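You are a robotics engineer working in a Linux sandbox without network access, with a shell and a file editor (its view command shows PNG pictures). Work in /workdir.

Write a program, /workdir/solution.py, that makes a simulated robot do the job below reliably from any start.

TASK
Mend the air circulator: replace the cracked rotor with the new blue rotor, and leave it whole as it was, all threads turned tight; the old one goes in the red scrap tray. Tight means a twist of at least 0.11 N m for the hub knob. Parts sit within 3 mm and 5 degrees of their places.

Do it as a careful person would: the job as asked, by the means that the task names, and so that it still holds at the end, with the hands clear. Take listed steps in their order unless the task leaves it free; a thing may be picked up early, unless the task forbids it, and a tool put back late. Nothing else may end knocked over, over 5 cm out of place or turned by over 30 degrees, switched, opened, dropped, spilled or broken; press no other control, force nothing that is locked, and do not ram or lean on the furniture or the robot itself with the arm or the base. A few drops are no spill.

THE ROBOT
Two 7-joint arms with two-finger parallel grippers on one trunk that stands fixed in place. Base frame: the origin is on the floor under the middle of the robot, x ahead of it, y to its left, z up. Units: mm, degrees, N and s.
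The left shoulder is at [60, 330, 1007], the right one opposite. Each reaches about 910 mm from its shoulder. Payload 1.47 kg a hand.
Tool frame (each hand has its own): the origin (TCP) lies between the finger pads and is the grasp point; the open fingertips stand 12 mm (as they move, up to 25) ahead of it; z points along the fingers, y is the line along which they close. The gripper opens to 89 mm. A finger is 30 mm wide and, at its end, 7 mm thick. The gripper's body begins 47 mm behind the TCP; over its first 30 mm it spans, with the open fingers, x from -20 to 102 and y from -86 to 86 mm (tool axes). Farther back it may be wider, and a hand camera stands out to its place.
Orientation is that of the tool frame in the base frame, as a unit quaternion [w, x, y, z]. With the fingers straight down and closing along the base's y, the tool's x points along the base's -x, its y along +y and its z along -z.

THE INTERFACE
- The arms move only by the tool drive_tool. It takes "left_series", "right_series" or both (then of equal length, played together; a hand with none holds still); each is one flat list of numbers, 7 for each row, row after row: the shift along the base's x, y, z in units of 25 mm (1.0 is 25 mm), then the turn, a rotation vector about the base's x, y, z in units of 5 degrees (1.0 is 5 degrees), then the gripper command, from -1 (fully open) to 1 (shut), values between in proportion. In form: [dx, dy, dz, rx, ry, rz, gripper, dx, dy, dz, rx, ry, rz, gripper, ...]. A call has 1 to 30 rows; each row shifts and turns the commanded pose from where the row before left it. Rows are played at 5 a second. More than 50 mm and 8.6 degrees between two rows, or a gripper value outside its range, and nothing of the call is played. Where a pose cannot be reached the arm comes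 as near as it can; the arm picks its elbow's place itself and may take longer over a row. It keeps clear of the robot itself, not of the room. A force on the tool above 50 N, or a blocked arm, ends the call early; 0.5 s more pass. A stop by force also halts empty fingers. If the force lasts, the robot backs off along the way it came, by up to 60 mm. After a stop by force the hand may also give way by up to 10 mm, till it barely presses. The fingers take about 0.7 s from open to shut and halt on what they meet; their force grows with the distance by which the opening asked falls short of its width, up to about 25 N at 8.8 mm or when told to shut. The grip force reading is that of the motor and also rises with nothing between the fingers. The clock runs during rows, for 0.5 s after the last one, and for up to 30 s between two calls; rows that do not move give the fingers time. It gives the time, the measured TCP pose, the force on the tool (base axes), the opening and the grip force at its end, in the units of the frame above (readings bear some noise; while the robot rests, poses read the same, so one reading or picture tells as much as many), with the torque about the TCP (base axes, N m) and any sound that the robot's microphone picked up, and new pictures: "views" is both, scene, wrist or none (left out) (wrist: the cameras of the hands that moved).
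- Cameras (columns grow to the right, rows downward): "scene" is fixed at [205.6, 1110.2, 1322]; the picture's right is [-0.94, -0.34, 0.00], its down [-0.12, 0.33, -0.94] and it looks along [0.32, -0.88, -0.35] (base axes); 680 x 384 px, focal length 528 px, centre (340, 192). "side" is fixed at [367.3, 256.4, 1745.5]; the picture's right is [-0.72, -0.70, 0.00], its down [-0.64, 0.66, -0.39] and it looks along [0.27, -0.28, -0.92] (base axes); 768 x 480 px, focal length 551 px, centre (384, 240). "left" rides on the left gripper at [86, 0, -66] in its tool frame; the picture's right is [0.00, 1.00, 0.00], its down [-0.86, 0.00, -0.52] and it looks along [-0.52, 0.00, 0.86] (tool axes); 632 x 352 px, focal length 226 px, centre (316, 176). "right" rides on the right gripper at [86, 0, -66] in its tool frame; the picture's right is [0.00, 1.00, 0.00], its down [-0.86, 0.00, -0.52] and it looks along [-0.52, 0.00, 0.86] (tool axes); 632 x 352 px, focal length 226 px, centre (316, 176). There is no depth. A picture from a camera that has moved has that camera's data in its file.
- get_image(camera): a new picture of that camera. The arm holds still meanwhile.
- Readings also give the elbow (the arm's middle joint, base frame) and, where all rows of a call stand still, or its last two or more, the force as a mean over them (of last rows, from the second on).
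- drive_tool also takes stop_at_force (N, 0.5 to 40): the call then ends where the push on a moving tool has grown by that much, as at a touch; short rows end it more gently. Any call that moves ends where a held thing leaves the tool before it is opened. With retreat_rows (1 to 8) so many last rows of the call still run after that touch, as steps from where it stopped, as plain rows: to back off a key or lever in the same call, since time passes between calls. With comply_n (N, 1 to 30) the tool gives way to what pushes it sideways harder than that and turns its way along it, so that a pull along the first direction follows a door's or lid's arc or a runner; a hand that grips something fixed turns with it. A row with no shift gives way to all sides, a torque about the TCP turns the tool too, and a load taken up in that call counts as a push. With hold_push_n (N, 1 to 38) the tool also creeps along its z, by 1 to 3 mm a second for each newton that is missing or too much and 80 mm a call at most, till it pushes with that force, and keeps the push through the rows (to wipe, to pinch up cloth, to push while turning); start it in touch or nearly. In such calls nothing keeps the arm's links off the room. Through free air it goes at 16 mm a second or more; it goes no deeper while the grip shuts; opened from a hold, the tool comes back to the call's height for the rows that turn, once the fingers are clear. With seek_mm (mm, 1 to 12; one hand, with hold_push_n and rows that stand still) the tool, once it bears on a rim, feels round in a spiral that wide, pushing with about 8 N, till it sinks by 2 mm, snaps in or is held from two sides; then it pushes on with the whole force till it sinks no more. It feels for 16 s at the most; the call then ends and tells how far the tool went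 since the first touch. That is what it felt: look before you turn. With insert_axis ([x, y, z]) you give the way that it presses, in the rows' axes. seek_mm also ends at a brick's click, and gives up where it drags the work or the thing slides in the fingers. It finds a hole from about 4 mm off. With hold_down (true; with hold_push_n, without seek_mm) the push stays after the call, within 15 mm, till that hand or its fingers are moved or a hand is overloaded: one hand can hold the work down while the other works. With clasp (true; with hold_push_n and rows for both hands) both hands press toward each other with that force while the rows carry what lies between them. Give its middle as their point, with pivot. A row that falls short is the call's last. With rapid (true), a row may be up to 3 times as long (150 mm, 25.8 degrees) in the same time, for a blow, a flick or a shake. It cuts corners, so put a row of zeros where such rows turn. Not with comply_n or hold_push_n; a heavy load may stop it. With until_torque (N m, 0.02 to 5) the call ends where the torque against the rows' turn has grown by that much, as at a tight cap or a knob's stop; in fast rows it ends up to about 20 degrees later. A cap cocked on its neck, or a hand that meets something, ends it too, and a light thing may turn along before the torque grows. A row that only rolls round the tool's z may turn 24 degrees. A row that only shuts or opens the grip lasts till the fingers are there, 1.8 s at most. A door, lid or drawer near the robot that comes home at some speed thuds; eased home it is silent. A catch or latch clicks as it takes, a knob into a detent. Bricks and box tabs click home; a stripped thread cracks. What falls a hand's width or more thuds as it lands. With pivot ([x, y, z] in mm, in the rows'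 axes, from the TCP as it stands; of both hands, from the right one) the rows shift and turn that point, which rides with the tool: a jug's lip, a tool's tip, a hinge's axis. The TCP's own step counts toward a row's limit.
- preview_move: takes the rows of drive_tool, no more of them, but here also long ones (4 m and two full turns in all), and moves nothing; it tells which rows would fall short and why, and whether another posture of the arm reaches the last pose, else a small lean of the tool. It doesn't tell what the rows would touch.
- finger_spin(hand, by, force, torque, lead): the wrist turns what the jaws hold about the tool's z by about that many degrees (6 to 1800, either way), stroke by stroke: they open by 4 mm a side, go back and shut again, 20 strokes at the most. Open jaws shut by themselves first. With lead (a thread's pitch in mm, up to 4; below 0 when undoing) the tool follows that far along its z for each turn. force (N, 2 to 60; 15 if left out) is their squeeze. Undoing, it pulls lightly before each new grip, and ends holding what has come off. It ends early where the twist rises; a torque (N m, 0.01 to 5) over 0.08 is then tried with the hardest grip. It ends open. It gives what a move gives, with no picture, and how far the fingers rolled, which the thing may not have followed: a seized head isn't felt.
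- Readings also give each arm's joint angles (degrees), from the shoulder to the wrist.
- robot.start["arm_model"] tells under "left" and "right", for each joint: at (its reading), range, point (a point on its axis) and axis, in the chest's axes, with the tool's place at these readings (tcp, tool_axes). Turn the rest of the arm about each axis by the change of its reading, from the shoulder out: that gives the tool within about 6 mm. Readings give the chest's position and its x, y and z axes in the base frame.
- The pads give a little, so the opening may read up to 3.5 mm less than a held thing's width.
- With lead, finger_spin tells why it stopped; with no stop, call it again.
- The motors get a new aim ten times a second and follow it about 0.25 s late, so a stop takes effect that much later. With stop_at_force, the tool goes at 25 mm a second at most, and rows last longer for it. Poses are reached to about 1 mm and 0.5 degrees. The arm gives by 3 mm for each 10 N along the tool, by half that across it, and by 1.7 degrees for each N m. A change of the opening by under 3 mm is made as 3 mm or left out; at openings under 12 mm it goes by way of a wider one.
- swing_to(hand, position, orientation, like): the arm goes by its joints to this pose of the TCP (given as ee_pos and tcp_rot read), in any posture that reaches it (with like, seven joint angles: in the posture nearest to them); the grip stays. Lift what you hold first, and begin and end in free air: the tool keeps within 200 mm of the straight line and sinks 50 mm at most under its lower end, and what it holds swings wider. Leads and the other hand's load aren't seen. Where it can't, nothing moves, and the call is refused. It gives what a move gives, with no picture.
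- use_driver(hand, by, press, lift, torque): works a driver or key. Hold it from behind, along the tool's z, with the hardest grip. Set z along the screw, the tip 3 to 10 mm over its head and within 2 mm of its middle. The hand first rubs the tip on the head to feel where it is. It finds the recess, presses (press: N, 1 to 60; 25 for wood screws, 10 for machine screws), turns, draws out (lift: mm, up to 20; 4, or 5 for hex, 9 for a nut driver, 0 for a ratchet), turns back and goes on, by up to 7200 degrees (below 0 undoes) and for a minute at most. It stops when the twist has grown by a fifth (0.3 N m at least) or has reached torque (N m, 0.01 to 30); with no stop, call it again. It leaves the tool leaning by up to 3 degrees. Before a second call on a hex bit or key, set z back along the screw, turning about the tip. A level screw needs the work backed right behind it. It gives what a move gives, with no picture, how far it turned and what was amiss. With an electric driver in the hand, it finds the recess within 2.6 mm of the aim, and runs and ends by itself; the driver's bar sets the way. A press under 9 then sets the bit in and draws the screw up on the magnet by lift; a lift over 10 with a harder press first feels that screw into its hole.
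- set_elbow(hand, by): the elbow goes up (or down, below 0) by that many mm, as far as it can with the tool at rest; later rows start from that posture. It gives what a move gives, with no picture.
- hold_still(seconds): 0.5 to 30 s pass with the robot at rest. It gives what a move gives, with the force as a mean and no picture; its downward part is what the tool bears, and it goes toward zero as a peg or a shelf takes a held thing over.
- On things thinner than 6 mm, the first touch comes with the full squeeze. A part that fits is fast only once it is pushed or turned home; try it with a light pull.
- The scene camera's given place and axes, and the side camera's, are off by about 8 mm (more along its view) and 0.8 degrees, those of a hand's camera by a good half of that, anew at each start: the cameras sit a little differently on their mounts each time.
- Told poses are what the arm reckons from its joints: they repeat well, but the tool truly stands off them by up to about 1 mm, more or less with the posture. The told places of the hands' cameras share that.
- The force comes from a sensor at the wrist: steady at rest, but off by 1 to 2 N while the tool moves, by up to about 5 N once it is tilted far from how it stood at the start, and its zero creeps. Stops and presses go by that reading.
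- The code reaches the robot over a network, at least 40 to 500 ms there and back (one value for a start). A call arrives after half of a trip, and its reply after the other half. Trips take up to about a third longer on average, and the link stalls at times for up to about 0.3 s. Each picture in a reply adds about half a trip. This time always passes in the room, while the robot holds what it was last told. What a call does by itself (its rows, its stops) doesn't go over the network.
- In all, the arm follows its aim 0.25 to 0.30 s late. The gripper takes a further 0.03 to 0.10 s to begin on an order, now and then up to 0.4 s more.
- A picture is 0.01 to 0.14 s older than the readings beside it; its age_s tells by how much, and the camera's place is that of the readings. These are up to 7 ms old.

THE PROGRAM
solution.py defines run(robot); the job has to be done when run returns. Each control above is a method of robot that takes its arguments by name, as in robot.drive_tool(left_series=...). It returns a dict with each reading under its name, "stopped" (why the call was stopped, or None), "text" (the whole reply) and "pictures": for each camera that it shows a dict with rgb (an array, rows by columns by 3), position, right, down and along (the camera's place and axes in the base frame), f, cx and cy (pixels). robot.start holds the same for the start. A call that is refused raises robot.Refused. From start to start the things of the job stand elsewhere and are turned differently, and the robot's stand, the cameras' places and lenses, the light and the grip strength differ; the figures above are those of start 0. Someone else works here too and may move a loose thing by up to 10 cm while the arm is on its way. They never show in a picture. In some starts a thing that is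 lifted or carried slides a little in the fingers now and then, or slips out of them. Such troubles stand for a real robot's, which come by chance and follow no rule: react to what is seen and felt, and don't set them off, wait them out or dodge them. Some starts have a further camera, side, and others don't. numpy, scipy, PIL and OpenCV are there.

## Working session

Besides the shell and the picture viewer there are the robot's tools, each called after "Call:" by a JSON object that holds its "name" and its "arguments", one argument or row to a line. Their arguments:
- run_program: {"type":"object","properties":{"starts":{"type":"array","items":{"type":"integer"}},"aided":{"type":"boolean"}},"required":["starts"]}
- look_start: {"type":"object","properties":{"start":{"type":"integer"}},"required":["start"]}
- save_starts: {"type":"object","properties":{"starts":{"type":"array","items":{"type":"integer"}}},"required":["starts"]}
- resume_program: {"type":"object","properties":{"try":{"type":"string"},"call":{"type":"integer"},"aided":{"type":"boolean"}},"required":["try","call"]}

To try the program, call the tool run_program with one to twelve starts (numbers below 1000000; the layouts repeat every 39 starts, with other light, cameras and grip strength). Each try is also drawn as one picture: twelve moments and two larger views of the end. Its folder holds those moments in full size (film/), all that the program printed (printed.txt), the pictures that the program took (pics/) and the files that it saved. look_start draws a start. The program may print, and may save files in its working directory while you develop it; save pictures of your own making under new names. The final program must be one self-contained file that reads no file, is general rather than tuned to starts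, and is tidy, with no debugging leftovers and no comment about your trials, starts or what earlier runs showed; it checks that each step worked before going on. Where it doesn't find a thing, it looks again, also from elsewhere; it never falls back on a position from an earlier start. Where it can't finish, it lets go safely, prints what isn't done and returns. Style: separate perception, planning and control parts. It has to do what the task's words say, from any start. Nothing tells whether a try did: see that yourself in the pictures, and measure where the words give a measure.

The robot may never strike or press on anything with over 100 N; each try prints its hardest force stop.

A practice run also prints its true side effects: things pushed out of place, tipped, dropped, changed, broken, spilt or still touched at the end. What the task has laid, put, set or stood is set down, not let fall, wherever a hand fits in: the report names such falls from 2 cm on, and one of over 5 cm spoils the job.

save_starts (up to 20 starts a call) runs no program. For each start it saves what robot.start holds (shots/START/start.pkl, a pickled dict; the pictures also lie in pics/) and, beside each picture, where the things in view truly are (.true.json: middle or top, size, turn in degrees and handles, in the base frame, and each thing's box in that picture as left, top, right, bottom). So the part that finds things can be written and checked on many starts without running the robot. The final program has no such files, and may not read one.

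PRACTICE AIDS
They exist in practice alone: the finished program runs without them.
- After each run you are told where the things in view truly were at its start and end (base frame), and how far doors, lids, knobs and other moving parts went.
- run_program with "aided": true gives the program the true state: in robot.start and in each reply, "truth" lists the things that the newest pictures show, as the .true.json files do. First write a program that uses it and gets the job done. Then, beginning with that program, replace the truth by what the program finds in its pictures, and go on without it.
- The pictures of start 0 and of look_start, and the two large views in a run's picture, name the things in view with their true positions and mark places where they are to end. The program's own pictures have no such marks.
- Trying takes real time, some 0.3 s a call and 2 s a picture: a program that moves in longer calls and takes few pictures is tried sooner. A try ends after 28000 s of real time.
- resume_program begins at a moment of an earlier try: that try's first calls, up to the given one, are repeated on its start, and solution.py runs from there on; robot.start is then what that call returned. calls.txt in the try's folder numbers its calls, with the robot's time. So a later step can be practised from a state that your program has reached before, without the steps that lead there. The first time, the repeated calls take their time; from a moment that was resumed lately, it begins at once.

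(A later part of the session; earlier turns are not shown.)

```bash
cd /workdir; cat dev/src/c_plan.py
```

```text
# ======================================================================================
# Planning: reach
# ======================================================================================

SHOULDERS = {"left": vec(60, 330, 1007), "right": vec(60, -330, 1007)}
UPPER_ARM, FOREARM, FOREARM_BEND, WRIST_BACK, WRIST_ASIDE = 297.7, 351.2, 12.7, 247.0, 76.0
Posture = namedtuple("Posture", "stretch bend roll")


def posture(side, pose):
    """With the elbow up: the span from shoulder to wrist, and the wrist's bend and roll."""
    x, y, z = pose.axes.T
    to_hub = pose.p - WRIST_BACK * z - SHOULDERS[side]
    forearm = to_hub / norm(to_hub)
    for _ in range(5):
        aside = forearm - (forearm @ z) * z
        aside /= norm(aside) + 1e-9
        span = to_hub - WRIST_ASIDE * aside
        stretch = norm(span)
        along = span / stretch
        over = UP - along[2] * along
        cosine = (FOREARM ** 2 + stretch ** 2 - UPPER_ARM ** 2) / (2 * FOREARM * stretch)
        dip = np.arccos(np.clip(cosine, -1, 1)) + np.radians(FOREARM_BEND)
        forearm = np.cos(dip) * along - np.sin(dip) * over / (norm(over) + 1e-9)
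    bend = np.degrees(np.arccos(np.clip(forearm @ z, -1, 1)))
    if aside[:2] @ to_hub[:2] < 0 and bend < 90:
        bend = -bend
    return Posture(stretch, bend, angle_of([aside @ x, -aside @ y]))


def strain(side, pose):
    """0 for an easy pose, growing toward the arm's limits, infinite beyond them."""
    stretch, bend, roll = posture(side, pose)
    ends = np.array([pose.p, pose.p - WRIST_BACK * pose.axes[:, 2]])
    to_other = norm((ends - SHOULDERS[side] * [1, -1, 1])[:, :2]).min()
    shares = vec((stretch - 590) / 54, (300 - stretch) / 110, (45 - bend) / 30,
                 (bend - 115) / 35, (abs(roll) - 125) / 45, (300 - to_other) / 55)
    return np.inf if shares.max() > 1 else float((np.maximum(shares, 0) ** 2).sum())


def outward(side, point):
    return angle_of(point - SHOULDERS[side])


def unwound(side, pose):
    """The same pose, with its heading counted the way the wrist can turn to it."""
    ahead = outward(side, pose.p - WRIST_BACK * pose.axes[:, 2])
    return pose._replace(heading=wrap(pose.heading, ahead - posture(side, pose).roll))


# ======================================================================================
# Planning: where things are, and room for the hand
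# ======================================================================================

def shell(centre, profile, spacing=5.0):
    """Points on a round thing, from the (radius, height) pairs of its outline."""
    return np.vstack([ring(centre + z * UP, r, max(6, int(2 * np.pi * r / spacing)))
                      for r, z in profile])


def box_shell(half, heights, spacing=8.0):
    edge = np.arange(-half, half, spacing)
    side = np.array([(x, -half, z) for x in edge for z in heights])
    return np.vstack([side @ turned(90 * k).T for k in range(4)])


def lug_shells(heights):
    return [shell(lug, [(LUG_RADIUS, z) for z in heights] + [(6, heights[-1])], 3.0)
            for lug in LUGS]


SHELLS = {
    "motor": np.vstack([box_shell(62, [12], 4.0), shell(ORIGIN, [(4, SHAFT_TOP)]),
                        shell(ORIGIN, [(52, 25), (52, 45), (40, 60), (58, 76), (75, 81), (80, 91)], 8.0),
                        shell(ORIGIN, [(RIM_RADIUS, 101), (RIM_RADIUS, GUARD_SEAT)])]
                       + lug_shells([96, GUARD_SEAT])),
    "guard": np.vstack([shell(ORIGIN, [(RIM_RADIUS, RIM_HEIGHT), (84, 14), (82, 22), (80, 29),
                                       (70, 33), (55, 37), (40, 41), (BOSS_RADIUS, GUARD_HEIGHT),
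                                       (10, GUARD_HEIGHT)])] + lug_shells([RIM_HEIGHT])),
    "rotor": shell(ORIGIN, [(ROTOR_RADIUS, 4), (ROTOR_RADIUS, 18), (55, 18), (38, 18),
                            (HUB_RADIUS, HUB_HEIGHT), (8, HUB_HEIGHT)], 7.0),
    "knob": shell(ORIGIN, [(KNOB_RADIUS, 0), (KNOB_RADIUS, 11), (KNOB_RADIUS, KNOB_HEIGHT),
                           (5, KNOB_HEIGHT)]),
    "peg": shell(ORIGIN, [(SHANK_RADIUS, -PEG_SHANK), (PEG_RADIUS, 0), (PEG_RADIUS, 9),
                          (PEG_RADIUS, PEG_HEAD)], 4.0),
    "socket": shell(ORIGIN, [(SOCKET_RADIUS, 7), (SOCKET_RADIUS, SOCKET_HEIGHT)], 3.0),
    "tray": box_shell(TRAY_HALF, [16, TRAY_HEIGHT]),
}

# Where the parts sit on the circulator. The first lug is the one along its x.
SEATS = {"rotor": upright(ROTOR_SEAT * UP), "knob": upright(KNOB_SEAT * UP),
         "guard": upright(GUARD_SEAT * UP)}
LUG_SEATS = {peg: upright(lug + PEG_SEAT * UP, angle_of(lug)) for peg, lug in zip(PEGS, LUGS)}


class Bench:
    """Where everything is: parts fitted to the circulator, and things on the board."""

    def __init__(self, board, fan):
        self.board, self.fan = board, fan
        self.fitted = {"old rotor": SEATS["rotor"], "knob": SEATS["knob"], "guard": SEATS["guard"],
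                       **LUG_SEATS}
        self.loose = {}
        self.slack = set()    # fitted parts that are not fast yet
        self.astray = set()   # things that may not be where they should be

    def frames(self):
        return {"motor": self.fan, **self.loose,
                **{name: self.fan.carry(seat) for name, seat in self.fitted.items()}}

    def on_board(self, frame):
        """The frame stood upright on the board."""
        return upright(vec(*frame.p[:2], self.board.p[2]), frame.yaw)

    def remove(self, name):
        self.fitted.pop(name, None)
        self.loose.pop(name, None)
        self.slack.discard(name)

    def room(self, without=None, reserved=()):
        things = [(name, frame) for name, frame in self.frames().items() if name != without]
        return Room(self.board, things + list(reserved))

    def empty(self, seats):
        """Those of these seats that have no peg in them."""
        pegs = [frame.p for name, frame in self.frames().items() if name in PEGS]
        return [seat for seat in seats if all(norm(seat.p - peg) > 8 for peg in pegs)]

    def lugs(self):
        return [self.fan.carry(seat) for seat in LUG_SEATS.values()]

    def tray_floor(self):
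        return self.loose["tray"].carry(upright(TRAY_FLOOR * UP))

    def sockets(self):
        return [upright(frame.p + SOCKET_HEIGHT * UP) for name, frame in self.loose.items()
                if kind_of(name) == "socket"]


class Room:
    """What the hand has to keep clear of: things, the board, and the leaflet behind it."""

    def __init__(self, board, things):
        self.board = board
        self.points = np.vstack([frame.point(SHELLS[kind_of(name)]) for name, frame in things])
        self.top = self.points[:, 2].max()

    def gap(self, pose, opening):
        """The least gap round the hand beyond what it wants; below 0 it does not fit."""
        low, high, wanted = hand_boxes(opening)
        axes = pose.axes
        corners = pose.p + box_corners(low, high) @ axes.T
        x, _, z = np.moveaxis(self.board.local(corners), -1, 0)
        leaflet = (BOARD_HALF[0] + 25 - x) * 0.9 + z * 0.42
        gap = (np.minimum(z, leaflet).min(axis=1) - wanted).min()
        local = (self.points - pose.p) @ axes
        local = local[((local > low.min(0) - 30) & (local < high.max(0) + 30)).all(axis=1)]
        if len(local):
            outside = np.maximum(np.maximum(low[:, None] - local, local - high[:, None]), 0)
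            gap = min(gap, (norm(outside).min(axis=1) - wanted).min())
        return min(gap, 25.0)

    def gap_round(self, foot, radius, height=np.inf):
        """The least gap round an upright cylinder."""
        offset = self.points - foot
        aside = np.maximum(norm(offset[:, :2]) - radius, 0)
        over = np.maximum(np.maximum(-offset[:, 2], offset[:, 2] - height), 0)
        return np.hypot(aside, over).min()

    def cruising_height(self, depth=0.0):
        """How high the TCP passes over everything with a load that hangs this deep."""
        return self.top + 18 + max(depth, 32.0)


# ======================================================================================
# Planning: grips, and the ways to and from them
# ======================================================================================

class Way(namedtuple("Way", "cost grip free aside high")):
    """The poses that lead out from a grip: straight up till free, aside, and on high."""

    def shifted(self, by):
        return Way(self.cost, *(pose.shifted(by) for pose in self[1:]))


NO_WAY = Way(np.inf, None, None, None, None)
PITCHES = (0, 8, 14, 20)
PEG_PITCHES = np.array([0, -10, 10, -17, 15, 20, -24, -30, -36, -42])
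LYING_PITCH = 60.0


def cheapest(ways):
    return min(ways, key=lambda way: way.cost, default=NO_WAY)


def bounds(name, frame):
    """The foot, radius and height of an upright cylinder round a part."""
    points = frame.point(SHELLS[kind_of(name)])
    middle = frame.point(PARTS[kind_of(name)].height / 2 * UP)
    low = min(points[:, 2].min(), frame.p[2])
    return vec(*middle[:2], low), norm((points - middle)[:, :2]).max(), points[:, 2].max() - low


def way_out(side, room, name, frame, grip, rise, limit=np.inf):
    """The best way out for a hand that holds, at `grip`, a part that is at `frame`."""
    grip, opening = unwound(side, grip), PARTS[kind_of(name)].opening
    effort = strain(side, grip)
    if effort >= limit:
        return NO_WAY
    free = grip.raised(rise)
    snug = min(room.gap(grip.toward(free, share), opening) for share in np.linspace(0, 1, 2 + int(rise / 30)))
    if snug < 0:
        return NO_WAY
    foot, radius, height = bounds(name, frame)
    best = NO_WAY._replace(cost=limit)
    for back, up in ((0, 30), (25, 45), (45, 35), (65, 25)):
        aside = free.shifted(up * UP - back * np.sign(grip.pitch or -1) * bearing(grip.heading))
        high = aside.at_height(max(room.cruising_height(grip.p[2] - foot[2]), aside.p[2]))
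        cost = max(effort, strain(side, aside), strain(side, high)) + back / 100
        cost += max(0, 1 - snug / 2) ** 2
        if cost >= best.cost:
            continue
        path = [free.toward(aside, share) for share in (0.5, 1)]
        path += [aside.toward(high, share) for share in np.linspace(0, 1, 7)[1:-1]]
        gap = min(min(room.gap(pose, opening),
                      room.gap_round(foot + pose.p - grip.p, radius, height) - 5) for pose in path)
        cost += max(0, 1 - gap / 8) ** 2
        if gap >= 0 and cost < best.cost:
            best = Way(cost, grip, free, aside, high)
    return best if best.grip else NO_WAY


def best_way(side, room, name, places, rise):
    """The best way among (frame of the part, grip) pairs; an easy wrist counts a little."""
    best = NO_WAY
    for frame, grip in sorted(places, key=lambda place: abs(posture(side, place[1]).roll)):
        extra = abs(posture(side, grip).roll) / 900
        way = way_out(side, room, name, frame, grip, rise, best.cost - extra)
        best = cheapest([best, way._replace(cost=way.cost + extra)])
    return best


def rise_from(room, name, frame):
    """How far a part must go straight up till it is free, and the fingers are over it."""
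    part = PARTS[kind_of(name)]
    if name in PEGS:
        return PEG_SHANK + 6
    beside = room.points[norm((room.points - frame.p)[:, :2]) < part.radius + 5, 2]
    return max(part.height - part.tips + 7, beside.max(initial=0) - frame.p[2] + 8)


def grip_on(name, frame, heading, pitch):
    """The pose that holds a part that stands upright. Leaning fingers take it nearer to
    their low corner, and so much higher that this corner stays clear."""
    part, pose = PARTS[kind_of(name)], Pose(frame.p, heading, pitch)
    lean = np.sin(np.radians(pitch))
    up, ahead = (6.2, 7.0) if name in PEGS else (12.0, 18.0)
    tips = (part.tips + up * abs(lean)) * UP + ahead * lean * bearing(heading)
    return pose.shifted(tips - fingertip(part.width) * pose.axes[:, 2])


def headings_at(room, name, frame):
    """The headings that suit a grip on a part, or on a peg in its seat."""
    if name == "guard":   # the camera between two lugs, so that it sees both
        return frame.yaw + vec(60, 180, 300)
    if name in PEGS and frame.p[2] > room.board.p[2] + ROTOR_SEAT:   # along the lug
        return frame.yaw + vec(0, -6, 6, 180, 174, 186)
    return np.arange(0.0, 360, 15)


def way_to_grip(side, room, name, frame, pitch):
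    """The best way to grip an upright part with this pitch."""
    places = [(frame, grip_on(name, frame, heading, pitch))
              for heading in headings_at(room, name, frame)]
    return best_way(side, room, name, places, rise_from(room, name, frame))


def holding(held, frame):
    """The pose in which a part that sits in the hand at `held` stands upright at `frame`."""
    axis = held.axes[:, 2]
    pose = Pose(ORIGIN, 0.0, angle_of([-axis[2], axis[0]]))
    pose = pose._replace(heading=frame.yaw - pose.frame.carry(held).yaw)
    return pose._replace(p=frame.p - pose.axes @ held.p)


def way_to_put(side, room, name, held, frame, period):
    """The best way to put a held part at `frame`, turned by any multiple of `period`;
    without a period, by any angle."""
    if period:
        yaws = frame.yaw + np.arange(0, 360, period)
    else:
        yaws = headings_at(room, name, frame) - holding(held, upright(frame.p)).heading
    places = [(upright(frame.p, yaw), holding(held, upright(frame.p, yaw))) for yaw in yaws]
    return best_way(side, room, name, places, rise_from(room, name, frame))


# ======================================================================================
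# Planning: who carries a part, and where it waits
# ======================================================================================

Carry = namedtuple("Carry", "cost side pitch")
Route = namedtuple("Route", "cost peg grips seat direct")   # a peg's next move toward its lug
DETOUR = 2.6   # from this cost on, a part is better put down and taken anew on its way


def pitches_for(name):
    """The pitches with which a part can be fitted: the knob is spun about the tool's axis."""
    return (0,) if name == "knob" else PITCHES


def plan_carry(room, name, source, target, sides, pitches=PITCHES):
    """The arm and pitch with which a part goes best from one place to another."""
    best = Carry(np.inf, None, None)
    for side, pitch in itertools.product(sides, pitches):
        cost = (pitch / 25) ** 2
        for frame in (target, source):
            if cost < best.cost:
                cost += way_to_grip(side, room, name, frame, pitch).cost
        if cost < best.cost:
            best = Carry(cost, side, pitch)
    return best


def free_spots(room, name, near, yaws):
    """Frames on the board with room for a part, each with a cost: the nearer and the
    roomier, the lower."""
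    discs, footing = [(ORIGIN, PARTS[kind_of(name)].radius)], (50.0, 50.0)
    if name == "guard":
        discs = [(ORIGIN, RIM_RADIUS)] + [(lug, LUG_RADIUS) for lug in LUGS]
        footing = (RIM_RADIUS + 4, 65.0)
    half = np.subtract(BOARD_HALF, footing)
    spots = room.board.point(list(itertools.product(np.linspace(-half[0], half[0], 11),
                                                    np.linspace(-half[1], half[1], 49), [0])))
    plan, found = cKDTree(room.points[:, :2]), []
    for yaw in yaws:
        gaps = np.min([plan.query((spots + turned(yaw) @ middle)[:, :2])[0] - radius
                       for middle, radius in discs], axis=0)
        costs = norm(spots - near) / 400 + np.maximum(1 - gaps / 45, 0) ** 2 + abs(yaw - yaws[0]) / 200
        found += [(cost, upright(spot, yaw)) for cost, spot in zip(costs[gaps > 10], spots[gaps > 10])]
    return sorted(found, key=lambda pair: pair[0])


def plan_spot(room, name, frame, sides, pitches=PITCHES, getting_there=lambda spot: 0.0):
    """A free spot for the part at `frame` to stand, from which each of these arms can take
    it again; or None. `getting_there` tells what it costs to bring the part to a spot."""
    def effort(side, spot):
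        raised = upright(spot.p + 80 * UP)
        return min(pitch / 30 + strain(side, grip_on(name, raised, outward(side, spot.p), pitch))
                   for pitch in pitches)

    yaws = frame.yaw + (vec(0, -30, 30, 60) if name == "guard" else vec(0))
    spots = [(cost + sum(effort(side, spot) for side in sides), spot)
             for cost, spot in free_spots(room, name, frame.p, yaws)[:600]]
    best, least = None, np.inf
    for cost, spot in sorted(spots, key=lambda pair: pair[0])[:60]:
        for side in sides:
            if cost + 0.2 < least:
                cost += plan_carry(room, name, spot, spot, [side], pitches).cost / 2
        if cost + 0.2 < least:
            cost += getting_there(spot)
        if cost + 0.2 < least:
            best, least = spot, cost
    return best


def peg_costs(side, room, peg, frame):
    """What it costs to hold an upright peg at `frame`, for each of the pitches."""
    return np.array([way_to_grip(side, room, peg, frame, pitch).cost + abs(pitch) / 120
                     for pitch in PEG_PITCHES])


def match_pegs(sources, targets):
    """Share the targets out among the sources, both given by their peg costs. Gives the
    index pairs that can do without a detour, the hardest first."""
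    if not targets:
        return []
    costs = (np.array(sources)[:, None] + np.array(targets)).min(axis=2)
    pairs = zip(*linear_sum_assignment(np.minimum(costs, DETOUR)))
    return sorted((pair for pair in pairs if costs[pair] < DETOUR), key=lambda pair: -costs[pair])


# ======================================================================================
# Planning: parts that lie on their sides
# ======================================================================================

def lying_grip(name, frame, heading, pitch):
    """The pose that holds a lying part, with the fingers just off the board."""
    part, pose = PARTS[kind_of(name)], Pose(frame.point(9.3 * UP), heading, pitch)
    tips = (2.2 + 15 * abs(np.sin(np.radians(pitch))) - part.radius) * UP
    return pose.shifted(tips - fingertip(part.width) * pose.axes[:, 2])


def raising_grip(name, frame):
    """The grip on a lying part from behind, with which the hand can stand it up."""
    return lying_grip(name, frame, foot_heading(frame), LYING_PITCH)


def way_to_raise(side, room, name, frame):
    return way_out(side, room, name, frame, raising_grip(name, frame), 26)


def way_to_shift(side, room, name, frame):
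    """The way to grip a lying part from above, so that it can be laid elsewhere."""
    places = [(frame, lying_grip(name, frame, foot_heading(frame) + turn, pitch))
              for turn in (0, 180) for pitch in (0, 15, -15, 30, -30, 45)]
    return cheapest(way._replace(cost=way.cost + abs(way.grip.pitch) / 60)
                    for way in (way_out(side, room, name, *place, 26) for place in places) if way.grip)


def plan_bed(room, name, held, near, side):
    """A free spot where this arm can lay a held part and raise it again; or None."""
    best, least = None, 5.0
    for cost, spot in free_spots(room, name, near, [0])[:400:3]:
        for turn in (-110, -80, -50, 50, 80, 110) if cost < least - 0.3 else ():
            bed = lying(name, spot.p, outward(side, spot.p) + turn)
            way = way_to_raise(side, room, name, bed)
            total = cost + way.cost
            if total < least:
                total += strain(side, way.high._replace(pitch=10)) + way_to_lay(side, room, name, held, bed).cost
            if total < least:
                best, least = bed, total
    return best


def way_to_lay(side, room, name, held, bed):
    """The way to lay a held part on its bed, as flat as the hand can tip it."""
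    stand = holding(held, upright(ORIGIN)).pitch
    if abs(stand) > 44:   # it lies across the fingers already
        poses = [Pose(ORIGIN, foot_heading(bed) + 90 + 90 * np.sign(stand), stand - 90 * np.sign(stand))]
    else:
        poses = [Pose(ORIGIN, foot_heading(bed), min(stand + 90, LYING_PITCH))]
    places = []
    for pose in poses:
        frame = pose.frame.carry(held)
        fingers = pose.frame.point([(x, 0, fingertip(PARTS[kind_of(name)].width)) for x in (-15, 15)])
        low = min(frame.point(SHELLS[kind_of(name)])[:, 2].min(), fingers[:, 2].min() - 2)
        shift = vec(*(bed.p - frame.p)[:2], room.board.p[2] - low)
        places.append((frame._replace(p=frame.p + shift), pose.shifted(shift)))
    return best_way(side, room, name, places, 26)


# ======================================================================================
# Planning: travel, and where to look from
# ======================================================================================

def way_across(side, start, end):
    """The poses between two high ones. The hand turns on the way or at one of the ends, as
    is easiest; if it leans far, it may come upright meanwhile."""
    def worst(path):
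        path = [start, *path, end]
        return max(0.7, *(strain(side, a.toward(b, share))
                          for a, b in zip(path, path[1:]) for share in (0.25, 0.5, 0.75, 1)))

    starts, ends = ([unwound(side, pose._replace(pitch=pitch)) for pitch in (10, 35) if pose.pitch > 40] + [pose]
                    for pose in (start, unwound(side, end)))
    return min(([a, via, b] for a in starts for b in ends
                for via in (a.toward(b, 0.5), b._replace(p=a.p), a._replace(p=b.p))), key=worst)


PARKING = {"left": Pose(vec(380, 480, 1110), 0, 25), "right": Pose(vec(380, -450, 1110), 0, 25)}


def view_pose(side, room, target, distance, turn, pitch):
    """A pose whose camera sees `target` from about this far, above the fingers in the
    picture. `turn` is the heading, counted from the way out from the shoulder."""
    ahead = outward(side, target)
    best, least = None, np.inf
    for back, nearer, less in itertools.product((0, 30, 60, 100), (0, 35, 70, 105, -40, -80),
                                                (1, 0.85, 0.7)):
        cost = back / 100 + abs(nearer) / 120 + (1 - less) * 2
        if cost >= least:
            continue
        pose = Pose(target, ahead + turn * less, pitch)
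        sight = Pose(target, pose.heading, pitch - CAMERA_LEAN + 6).axes[:, 2]
        pose = pose.shifted(-(distance + back) * sight - pose.axes @ CAMERA_AT
                            - nearer * bearing(ahead))
        cost += strain(side, pose)
        above = pose.at_height(max(pose.p[2], room.cruising_height()))
        if cost < least and strain(side, above) < np.inf and all(
                room.gap(pose.toward(above, share), OPEN) > 15 for share in (0, 0.33, 0.67)):
            best, least = unwound(side, pose), cost
    return best
```

```bash
cd /workdir; cat dev/src/d_ctrl.py dev/src/e_skill.py
```

```text
# ======================================================================================
# Control: one arm
# ======================================================================================

ELBOW_UP = [0, 0, 0, 100, 0, 80, 0]


class Arm:
    """Moves one hand to poses, and keeps its latest readings."""

    def __init__(self, robot, side):
        self.robot, self.side = robot, side
        self.camera = Camera()
        self.reply = robot.start
        self.opening = self.width
        self.load = None   # the part that it carries
        self.held = None   # that part's frame in the hand
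        self.way = None    # the way by which it came down to a grip
        self.heard = ""    # the sounds of its calls
        self.adopt()

    def reading(self, name):
        return np.array(self.reply[f"{self.side}_{name}"], float)

    @property
    def frame(self):
        w, x, y, z = self.reading("tcp_rot")
        return Frame(self.reading("ee_pos"), Rotation.from_quat([x, y, z, w]).as_matrix())

    @property
    def width(self):
        return float(self.reading("width"))

    def adopt(self):
        """Take the measured pose as the commanded one. The last joint tells how its heading
        is to be counted."""
        self.aim = self.frame
        pose = Pose.nearest(self.aim)
        roll = self.reading("joint angles")[-1] * (1 if self.side == "right" else -1)
        self.pose = pose._replace(heading=wrap(pose.heading, outward(self.side, pose.p) - roll))

    def call(self, name, **arguments):
        try:
            self.reply = getattr(self.robot, name)(**arguments)
        except self.robot.Refused as refusal:
            self.adopt()
            raise Trouble(f"{name} was refused: {refusal}") from refusal
        self.heard += "".join(line for line in self.reply["text"].splitlines() if line.startswith("heard"))
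        return self.reply["stopped"] or ""

    def look(self):
        picture = self.robot.get_image(camera=self.side)["pictures"][self.side]
        return View(picture, self.camera, self.frame, self.width)

    def swing(self, pose):
        x, y, z, w = Rotation.from_matrix(pose.axes).as_quat()
        stopped = self.call("swing_to", hand=self.side, position=pose.p.tolist(),
                            orientation=[w, x, y, z], like=ELBOW_UP)
        self.adopt()
        if stopped:
            raise Trouble(stopped)

    def rows_through(self, poses, pace):
        """The rows that lead through these poses; the last becomes the commanded pose."""
        rows = []
        for pose in poses:
            if abs(pose.heading - self.pose.heading) > 30:
                pose = unwound(self.side, pose)
            if norm(pose.p - self.aim.p) < 0.05 and pose[1:] == self.pose[1:]:
                continue
            start = self.aim
            slack = rotation_vector(start.axes @ self.pose.axes.T)
            turn = norm(np.subtract(pose[1:], self.pose[1:])) + norm(slack)
            count = int(np.ceil(max(norm(pose.p - start.p) / pace, turn / 8, 1)))
            for share in np.arange(1, count + 1) / count:
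                axes = rotation(slack * (1 - share)) @ self.pose.toward(pose, share).axes
                step = Frame(start.p + share * (pose.p - start.p), axes)
                rows.append([*(step.p - self.aim.p) / 25,
                             *rotation_vector(step.axes @ self.aim.axes.T) / 5])
                self.aim = step
            self.pose = pose
        return rows

    def drive(self, poses=(), opening=None, rest=0, pace=35.0, **options):
        """Go through poses, then rest for some rows. Tells whether a touch ended it."""
        if opening is not None:
            self.opening = opening
        grip = float(np.clip(1 - 2 * self.opening / OPEN, -1, 1))
        rows = self.rows_through(poses, pace) + [[0.0] * 6] * rest
        for first in range(0, len(rows), 30):
            series = [float(x) for row in rows[first:first + 30] for x in (*row, grip)]
            stopped = self.call("drive_tool", **{f"{self.side}_series": series}, **options)
            if stopped:
                break
        if stopped or "comply_n" in options or "hold_push_n" in options:
            self.adopt()
        if "left the tool" in stopped:
            raise Slipped(f"the {self.side} hand lost what it held")
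        if stopped and "as much as was asked" not in stopped and "seek_mm" not in options:
            raise Trouble(stopped)
        return bool(stopped)

    def move(self, *poses, opening=None, within=2.0):
        """Go through free air, and make up for what the arm is off at the end."""
        self.drive(poses, opening, rest=2)
        for _ in range(2):
            if norm(self.frame.p - self.aim.p) > within or "out of reach" in self.reply["text"]:
                self.adopt()
                self.drive(poses[-1:], rest=2)
        off = self.frame.p - self.aim.p
        if norm(off) > 4 or norm(rotation_vector(self.frame.axes @ self.aim.axes.T)) > 3:
            self.adopt()
            raise Trouble(f"the {self.side} arm does not get to its pose")
        self.aim = self.aim._replace(p=self.aim.p + 0.3 * off)

    def lower(self, pose, force=4.0):
        """Go to a pose by feel, slowly toward the end. Tells whether it touched on the way."""
        rest = norm(pose.p - self.pose.p)
        marks = [*np.arange(rest - 5, 14, -5), *np.arange(min(rest, 14) - 1.75, 0, -1.75), 0]
        return self.drive([pose.toward(self.pose, mark / max(rest, 1e-6)) for mark in marks],
                          stop_at_force=force)

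    def press(self, force, **options):
        """Push straight down with this force."""
        self.drive(rest=8, hold_push_n=force, insert_axis=[0, 0, -1], **options)

    def press_home(self, force):
        """Press, yielding sideways, and ease off again."""
        self.press(force, comply_n=2)
        if force > 10:
            self.drive(rest=4, hold_push_n=2, insert_axis=[0, 0, -1])

    def shut(self):
        self.drive(opening=0.0, rest=2)
        self.adopt()

    def open(self, opening):
        self.drive(opening=opening, rest=2)

    def spin(self, by, **options):
        """Turn the held knob along its thread. Tells why that ended."""
        stopped = self.call("finger_spin", hand=self.side, by=by, force=25,
                            lead=float(np.copysign(THREAD_PITCH, by)), **options)
        self.adopt()
        self.opening = 0.0 if self.width < PARTS["knob"].width + 3 else self.width
        return stopped or self.reply["text"]

    def back_out(self):
        """Leave by the way it came."""
        if self.way:
            poses = [self.pose.at_height(self.way.free.p[2]), self.way.aside, self.way.high]
            poses = [pose._replace(heading=self.pose.heading, pitch=self.pose.pitch)
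                     for pose in poses if pose.p[2] > self.pose.p[2] + 1]
            self.drive(poses, pace=20.0)
            self.way = None

    def travel(self, room, *poses, opening=None):
        """Go over the top of everything to the first pose, and on through the others."""
        self.back_out()
        depth = self.frame.p[2] - bounds(self.load, self.frame.carry(self.held))[0][2] if self.load else 0
        level = room.cruising_height(depth)
        start, end = (pose.at_height(max(pose.p[2], level)) for pose in (self.pose, poses[0]))
        self.move(start, *way_across(self.side, start, end), end, *poses, opening=opening)


# ======================================================================================
# Control: finding, taking and putting things
# ======================================================================================

SURVEY = [("right", Pose(vec(430, -250, 1130), 0, 35)), ("left", Pose(vec(380, 380, 1130), 0, 35)),
          ("right", Pose(vec(430, -50, 1130), 0, 35))]
SURVEY_SHIFTS = (vec(0, 0, 0), vec(-60, -70, 0), vec(50, 40, -30))
ROUND_ABOUT = ((0, 28), (75, 10), (145, 5), (-75, 10), (-145, 5))   # turns and pitches


def best_of(fits, share=0.33):
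    """The frame of the best sound fit; or None."""
    fits = [found for found in fits if sound(found, share)]
    return max(fits, key=lambda found: found.share * found.count).frame if fits else None


class Hands:
    """Both arms at the bench. One works at a time, the other waits out of its way."""

    def __init__(self, robot):
        self.arms = {side: Arm(robot, side) for side in SHOULDERS}
        self.bench = None
        self.survey_shifts = itertools.cycle(SURVEY_SHIFTS)

    # ---------------------------------------------------------------- getting started

    def survey(self):
        """Find the board and what stands on it. Gives the side of the arm that reaches the
        circulator best; its camera is calibrated."""
        shift, far_views = next(self.survey_shifts), []
        for side, pose in SURVEY:
            self.arms[side].swing(pose.shifted(shift))
            far_views.append(self.arms[side].look())
        board = find_board(far_views)
        if not board:
            raise Trouble("the job board is not in sight")
        for view in far_views:
            view.balance(board)
        board = fit(far_views[-1], PIECES["board"], board, 15, vec(20, 20, 20, 0.02, 0.02, 5)).frame
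        bench = Bench(board, None)
        bench.fan = best_of((found for view in far_views
                             for found in find_fan(view, bench.fitted, board, 0)), 0.2)
        if not bench.fan:
            raise Trouble("the circulator is not in sight")
        self.bench, guard = bench, bench.frames()["guard"]
        side = plan_carry(bench.room("guard"), "guard", guard, guard, SHOULDERS).side
        if not side:
            raise Trouble("the circulator is out of reach")
        arm = self.use(side)
        own = [view for view in far_views if view.camera is arm.camera]
        self.calibrate_at_fan(arm, own)
        for name in ("new rotor", "tray"):
            frames = (best_of(found for view in views for found in find_loose(view, name, bench.board, 0))
                      for views in (own, far_views))
            frame = next(filter(None, frames), None)
            if frame:
                bench.loose[name] = bench.on_board(frame)
            else:
                bench.astray.add(name)
        return side

    def views_round(self, arm, target, distance):
        room = self.bench.room()
        for turn, pitch in ROUND_ABOUT:
            pose = view_pose(arm.side, room, target, distance, turn, pitch)
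            if pose:
                arm.travel(room, pose, opening=OPEN)
                yield arm.look()

    def calibrate_at_fan(self, arm, far_views):
        """Calibrate a camera on the circulator, and with it place the board and its sockets."""
        bench = self.bench
        views = list(self.views_round(arm, bench.fan.point(SHAFT_TOP * UP), 230))
        others = list(far_views)
        row = find_sockets(views + others, bench.board)
        if not row:   # the circulator may hide them: look from the board's near edge
            edge = bench.board.point((30 - BOARD_HALF[0], bench.board.local(bench.fan.p)[1], 0))
            others += self.views_round(arm, edge, 300)
            row = find_sockets(views + others, bench.board)
        things = [(fan_pieces(bench.fitted), bench.fan)] + ([(PIECES["sockets"], row)] if row else [])
        sightings = [(view, index) for index in range(len(things)) for view in views + others]
        frames, shares = calibrate(arm.camera, sightings, things, 15)
        if len(views) < 3 or np.median(shares[:len(views)]) < 0.35:
            raise Trouble("the pictures of the circulator do not agree")
        arm.camera.calibrated = True
        bench.fan = upright(frames[0].p, frames[0].yaw)
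        bench.board = bench.board._replace(p=vec(*bench.board.p[:2], bench.fan.p[2]))
        bench.board = bench.on_board(fit(far_views[-1], PIECES["board"], bench.board, 15).frame)
        for name, step in (("right socket", -1), ("middle socket", 0), ("left socket", 1)) if row else ():
            bench.loose[name] = bench.on_board(frames[1].carry(upright(vec(0, SOCKET_SPACING * step, 0))))

    def calibrate_at(self, arm, name):
        frame = self.bench.frames()[name]
        views = list(self.views_round(arm, frame.point(25 * UP), 190))
        frames, shares = calibrate(arm.camera, [(view, 0) for view in views], [(pieces_of(name), frame)], 0.3)
        if len(views) < 3 or np.median(shares) < 0.35:
            arm.camera.mount = np.zeros(6)
            self.bench.astray.add(name)
            raise Trouble(f"the pictures of the {name} do not agree")
        arm.camera.calibrated = True
        if name in self.bench.loose:
            self.bench.loose[name] = frames[0]

    def use(self, side):
        """The arm on this side, with the other one parked."""
        for arm in self.arms.values():
            if arm.side != side:
                self.park(arm)
        return self.arms[side]

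    def park(self, arm):
        if norm(arm.pose.p - PARKING[arm.side].p) > 20:
            arm.travel(self.bench.room(), PARKING[arm.side])

    # ---------------------------------------------------------------- seeing

    def see(self, view, name, reach=5.0):
        """Correct where a thing is from a picture; it has to be about where it was."""
        bench = self.bench
        if name in bench.fitted or name == "motor":
            found = fit(view, fan_pieces(bench.fitted), bench.fan, reach)
            if sound(found, 0.4):   # from close by, the guard's wires hide too much of it
                bench.fan = bench.on_board(found.frame)
            elif not sound(found, 0.15):
                bench.astray.add("motor")
                raise Trouble("the circulator is not where it was")
            if name in ("motor", "guard") + PEGS:
                return bench.frames()[name]
            reach = 2.5
        frame = bench.frames()[name]
        in_socket = name in PEGS and frame.tilt < 45
        found = fit(view, pieces_of(name)[:1 if in_socket else None], frame, 2.0 if in_socket else reach)
        if in_socket:   # the socket stays put, and the grip tells if the peg has gone
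            return frame._replace(p=vec(*(frame.p + found.frame.p)[:2] / 2, frame.p[2])) if sound(found) else frame
        if not sound(found):
            bench.astray.add(name)
            raise Trouble(f"the {name} is not where it was")
        seen = Frame(vec(*found.frame.p[:2], frame.p[2]), found.frame.axes)
        if name in bench.loose:
            bench.loose[name] = seen
        return seen

    def see_held(self, arm):
        """Look how the load sits in the hand. Gives the picture, with the load left out."""
        view = arm.look()
        found = fit_held(view, arm.load, arm.held)
        if sound(found, 0.33 if PARTS[kind_of(arm.load)].period else 0.5):
            arm.held = view.tool.relate(found.frame)
        view.cover(view.tool.carry(arm.held).point(SHELLS[kind_of(arm.load)]))
        return view

    def lookouts(self, near, first_distance=260):
        """Pictures from above `near`, then over the whole board and from all round."""
        board = self.bench.board
        targets = [(near, first_distance, 0, 28)]
        targets += [(board.point((0, y, 0)), 380, 0, 30) for y in (-260, 0, 260)]
        targets += [(target, 280, turn, 0) for target in (near, self.bench.fan.p) for turn in (80, -80, 150, -150)]
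        for target, distance, turn, pitch in targets:
            sides = sorted(self.arms, key=lambda side: norm(target - SHOULDERS[side])
                           + 250 * (not self.arms[side].camera.calibrated))
            for side in sides:
                room = self.bench.room()
                pose = None if self.arms[side].load else view_pose(side, room, target, distance, turn, pitch)
                if pose:
                    arm = self.use(side)
                    arm.travel(room, pose, opening=OPEN)
                    yield arm.look()
                    break

    def search(self, name):
        """Look for a thing that has gone astray."""
        bench = self.bench
        last = bench.frames().get(name, bench.board)
        others = bench.room(name).points
        for view in self.lookouts(last.p):
            if name == "motor":
                frame = best_of(find_fan(view, bench.fitted, bench.board, last.yaw))
                bench.fan = bench.on_board(frame or bench.fan)
            elif name in bench.fitted:
                frame = best_of([fit(view, pieces_of(name), last)])
            else:
                frame = best_of(found for found in find_loose(view, name, bench.board, last.yaw)
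                                if norm(others - found.frame.point(5 * UP)).min() > 8)
                if frame:
                    bench.loose[name] = frame
            if frame:
                bench.astray.remove(name)
                return
        raise Trouble(f"the {name} is nowhere to be seen")

    def recover(self):
        """After a trouble: note what a hand has lost, and take the hands out of the work."""
        for arm in self.arms.values():
            if arm.load and arm.width < PARTS[kind_of(arm.load)].width / 2:
                self.bench.loose[arm.load] = self.bench.on_board(arm.frame.carry(arm.held))
                self.bench.astray.add(arm.load)
                arm.load = None
            if not arm.load and arm.opening == 0:
                arm.open(max(arm.width + 12, 30))
            arm.back_out()

    # ---------------------------------------------------------------- taking

    def carrier(self, name):
        return next((arm for arm in self.arms.values() if arm.load == name), None)

    def grasp(self, arm, name, way):
        """Come down this way, look once more, and shut the fingers on a part."""
        if not way.grip:
            raise Trouble(f"the {arm.side} hand cannot get at the {name}")
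        part, room, planned = PARTS[kind_of(name)], self.bench.room(), self.bench.frames()[name]
        over = 26 if planned.tilt > 45 else part.height - part.tips + 7
        arm.travel(room, way.high, way.aside, opening=part.opening)
        arm.way = way
        if arm.drive([way.free, way.grip.raised(over)], pace=5.0, stop_at_force=8):
            self.bench.astray.add(name)
            raise Trouble(f"something is in the way of the hand at the {name}")
        seen = self.see(arm.look(), name, 8)
        arm.way = way = way.shifted(seen.p - planned.p)
        arm.move(way.grip.raised(over))
        if arm.drive([way.grip], pace=4.0, stop_at_force=5):
            self.bench.astray.add(name)
            raise Trouble(f"the fingers have come down on something at the {name}")
        before = arm.frame
        arm.shut()
        if abs(arm.width - part.width) > 3:
            self.bench.astray.add(name)
            raise Trouble(f"the fingers have not got the {name}")
        held = before.relate(seen)
        arm.held = held._replace(p=held.p - vec(0, held.point(part.height / 2 * UP)[1], 0))

    def lift(self, arm, name):
        """Draw the gripped part straight up till it is free."""
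        start, stuck = arm.pose, False
        try:
            stuck = arm.drive([start.at_height(arm.way.free.p[2])], pace=5.0, stop_at_force=16)
        finally:
            if not stuck:
                self.bench.remove(name)
                arm.load = name
        if stuck:
            arm.lower(start)
            raise Trouble(f"the {name} does not come free")

    def take(self, name, side, pitch):
        """Take up a part so that, with the part upright, the hand has this pitch."""
        arm = self.use(side)
        if not arm.camera.calibrated:
            self.calibrate_at(arm, name)
        room, frame = self.bench.room(name), self.bench.frames()[name]
        self.grasp(arm, name, way_to_raise(side, room, name, frame) if frame.tilt > 45
                   else way_to_grip(side, room, name, frame, pitch))
        self.lift(arm, name)
        return arm

    # ---------------------------------------------------------------- putting

    def arrive(self, arm, way):
        """Bring the load down this way, as far as `aside`."""
        if not way.grip:
            raise Trouble(f"the {arm.side} hand cannot get the {arm.load} to its place")
        self.use(arm.side).travel(self.bench.room(), way.high, way.aside)
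        arm.way = way

    def let_go(self, arm, name, place, fitted=False):
        """Open the hand on a part that is at `place`, or fitted at that seat."""
        (self.bench.fitted if fitted else self.bench.loose)[name] = place
        arm.load = None
        arm.open(PARTS[kind_of(name)].opening)
        arm.move(arm.pose.raised(26))

    def set_down(self, arm, spot):
        """Stand the load on the board or in the tray."""
        bench, name = self.bench, arm.load
        way = way_to_put(arm.side, bench.room(), name, arm.held, spot, 360 if name == "guard" else None)
        self.arrive(arm, way)
        yaw = way.grip.frame.carry(arm.held).yaw
        view = self.see_held(arm)
        if spot.p[2] > bench.board.p[2] + TRAY_FLOOR / 2:
            self.see(view, "tray", 12)
            spot = bench.tray_floor()
        spot = upright(spot.p, yaw)
        pose = self.hover(arm, spot)
        if not arm.lower(pose.raised(-8), 3.0) or arm.pose.p[2] > pose.p[2] + 8:
            bench.astray |= {"new rotor", "old rotor", "guard", "knob"} & set(bench.loose)
            raise Trouble(f"the {name} does not come to stand")
        self.let_go(arm, name, spot)
        self.see(arm.look(), name)

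    def lay_down(self, arm, bed):
        """Lay the load on its side, and look where it has come to rest."""
        name = arm.load
        way = way_to_lay(arm.side, self.bench.room(), name, arm.held, bed)
        self.arrive(arm, way)
        arm.move(way.free)
        if not arm.lower(way.grip.raised(-8), 3.0):
            raise Trouble(f"the {name} does not come down on the board")
        self.bench.astray.add(name)
        self.let_go(arm, name, bed)
        self.search(name)

    def hover(self, arm, target):
        """Bring the load straight over `target`. Gives the pose that has it there."""
        pose = holding(arm.held, target)
        arm.way = way = arm.way.shifted(pose.p - arm.way.grip.p)
        arm.move(pose.shifted(way.free.p - way.grip.p))
        return pose

    def line_up(self, arm, seat, period):
        """Bring the load over a seat on the circulator. Gives the pose that seats it."""
        bench, name = self.bench, arm.load
        way = way_to_put(arm.side, bench.room(), name, arm.held, bench.fan.carry(seat), period)
        self.arrive(arm, way)
        turn = way.grip.frame.carry(arm.held).yaw - bench.fan.yaw
        view = self.see_held(arm)
        if name != "guard":   # the guard hides the motor
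            self.see(view, "motor")
        return self.hover(arm, upright(bench.fan.carry(seat).p, bench.fan.yaw + turn))

    def insert(self, arm, pose, entry, force=8.0):
        """Feed the load into or onto its seat, which it meets `entry` mm above `pose`.
        Gives how many mm short of it the load is left."""
        def short():
            return arm.frame.p[2] - pose.p[2]

        arm.move(pose.raised(min(entry + 5, arm.pose.p[2] - pose.p[2])), within=1.0)
        touched = arm.drive([pose.raised(-4)], pace=2.0, stop_at_force=4)
        if touched and short() > entry - 2:
            arm.press(8, seek_mm=4)
        if short() < entry - 2 and (touched and short() > 1.0 or force > 10):
            arm.press_home(force)
        return short()

    def stand_in_socket(self, arm, socket):
        name, room = arm.load, self.bench.room()
        way = way_to_put(arm.side, room, name, arm.held, socket, None)
        self.arrive(arm, way)
        yaw = way.grip.frame.carry(arm.held).yaw
        found = fit(self.see_held(arm), PIECES["socket"], upright(socket.p - SOCKET_HEIGHT * UP), 4)
        socket = upright(vec(*(found.frame if sound(found, 0.5) else socket).p[:2], socket.p[2]), yaw)
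        if self.insert(arm, self.hover(arm, socket), PEG_SHANK) > 6:
            raise Trouble(f"the {name} does not go into the socket")
        self.let_go(arm, name, socket)
```

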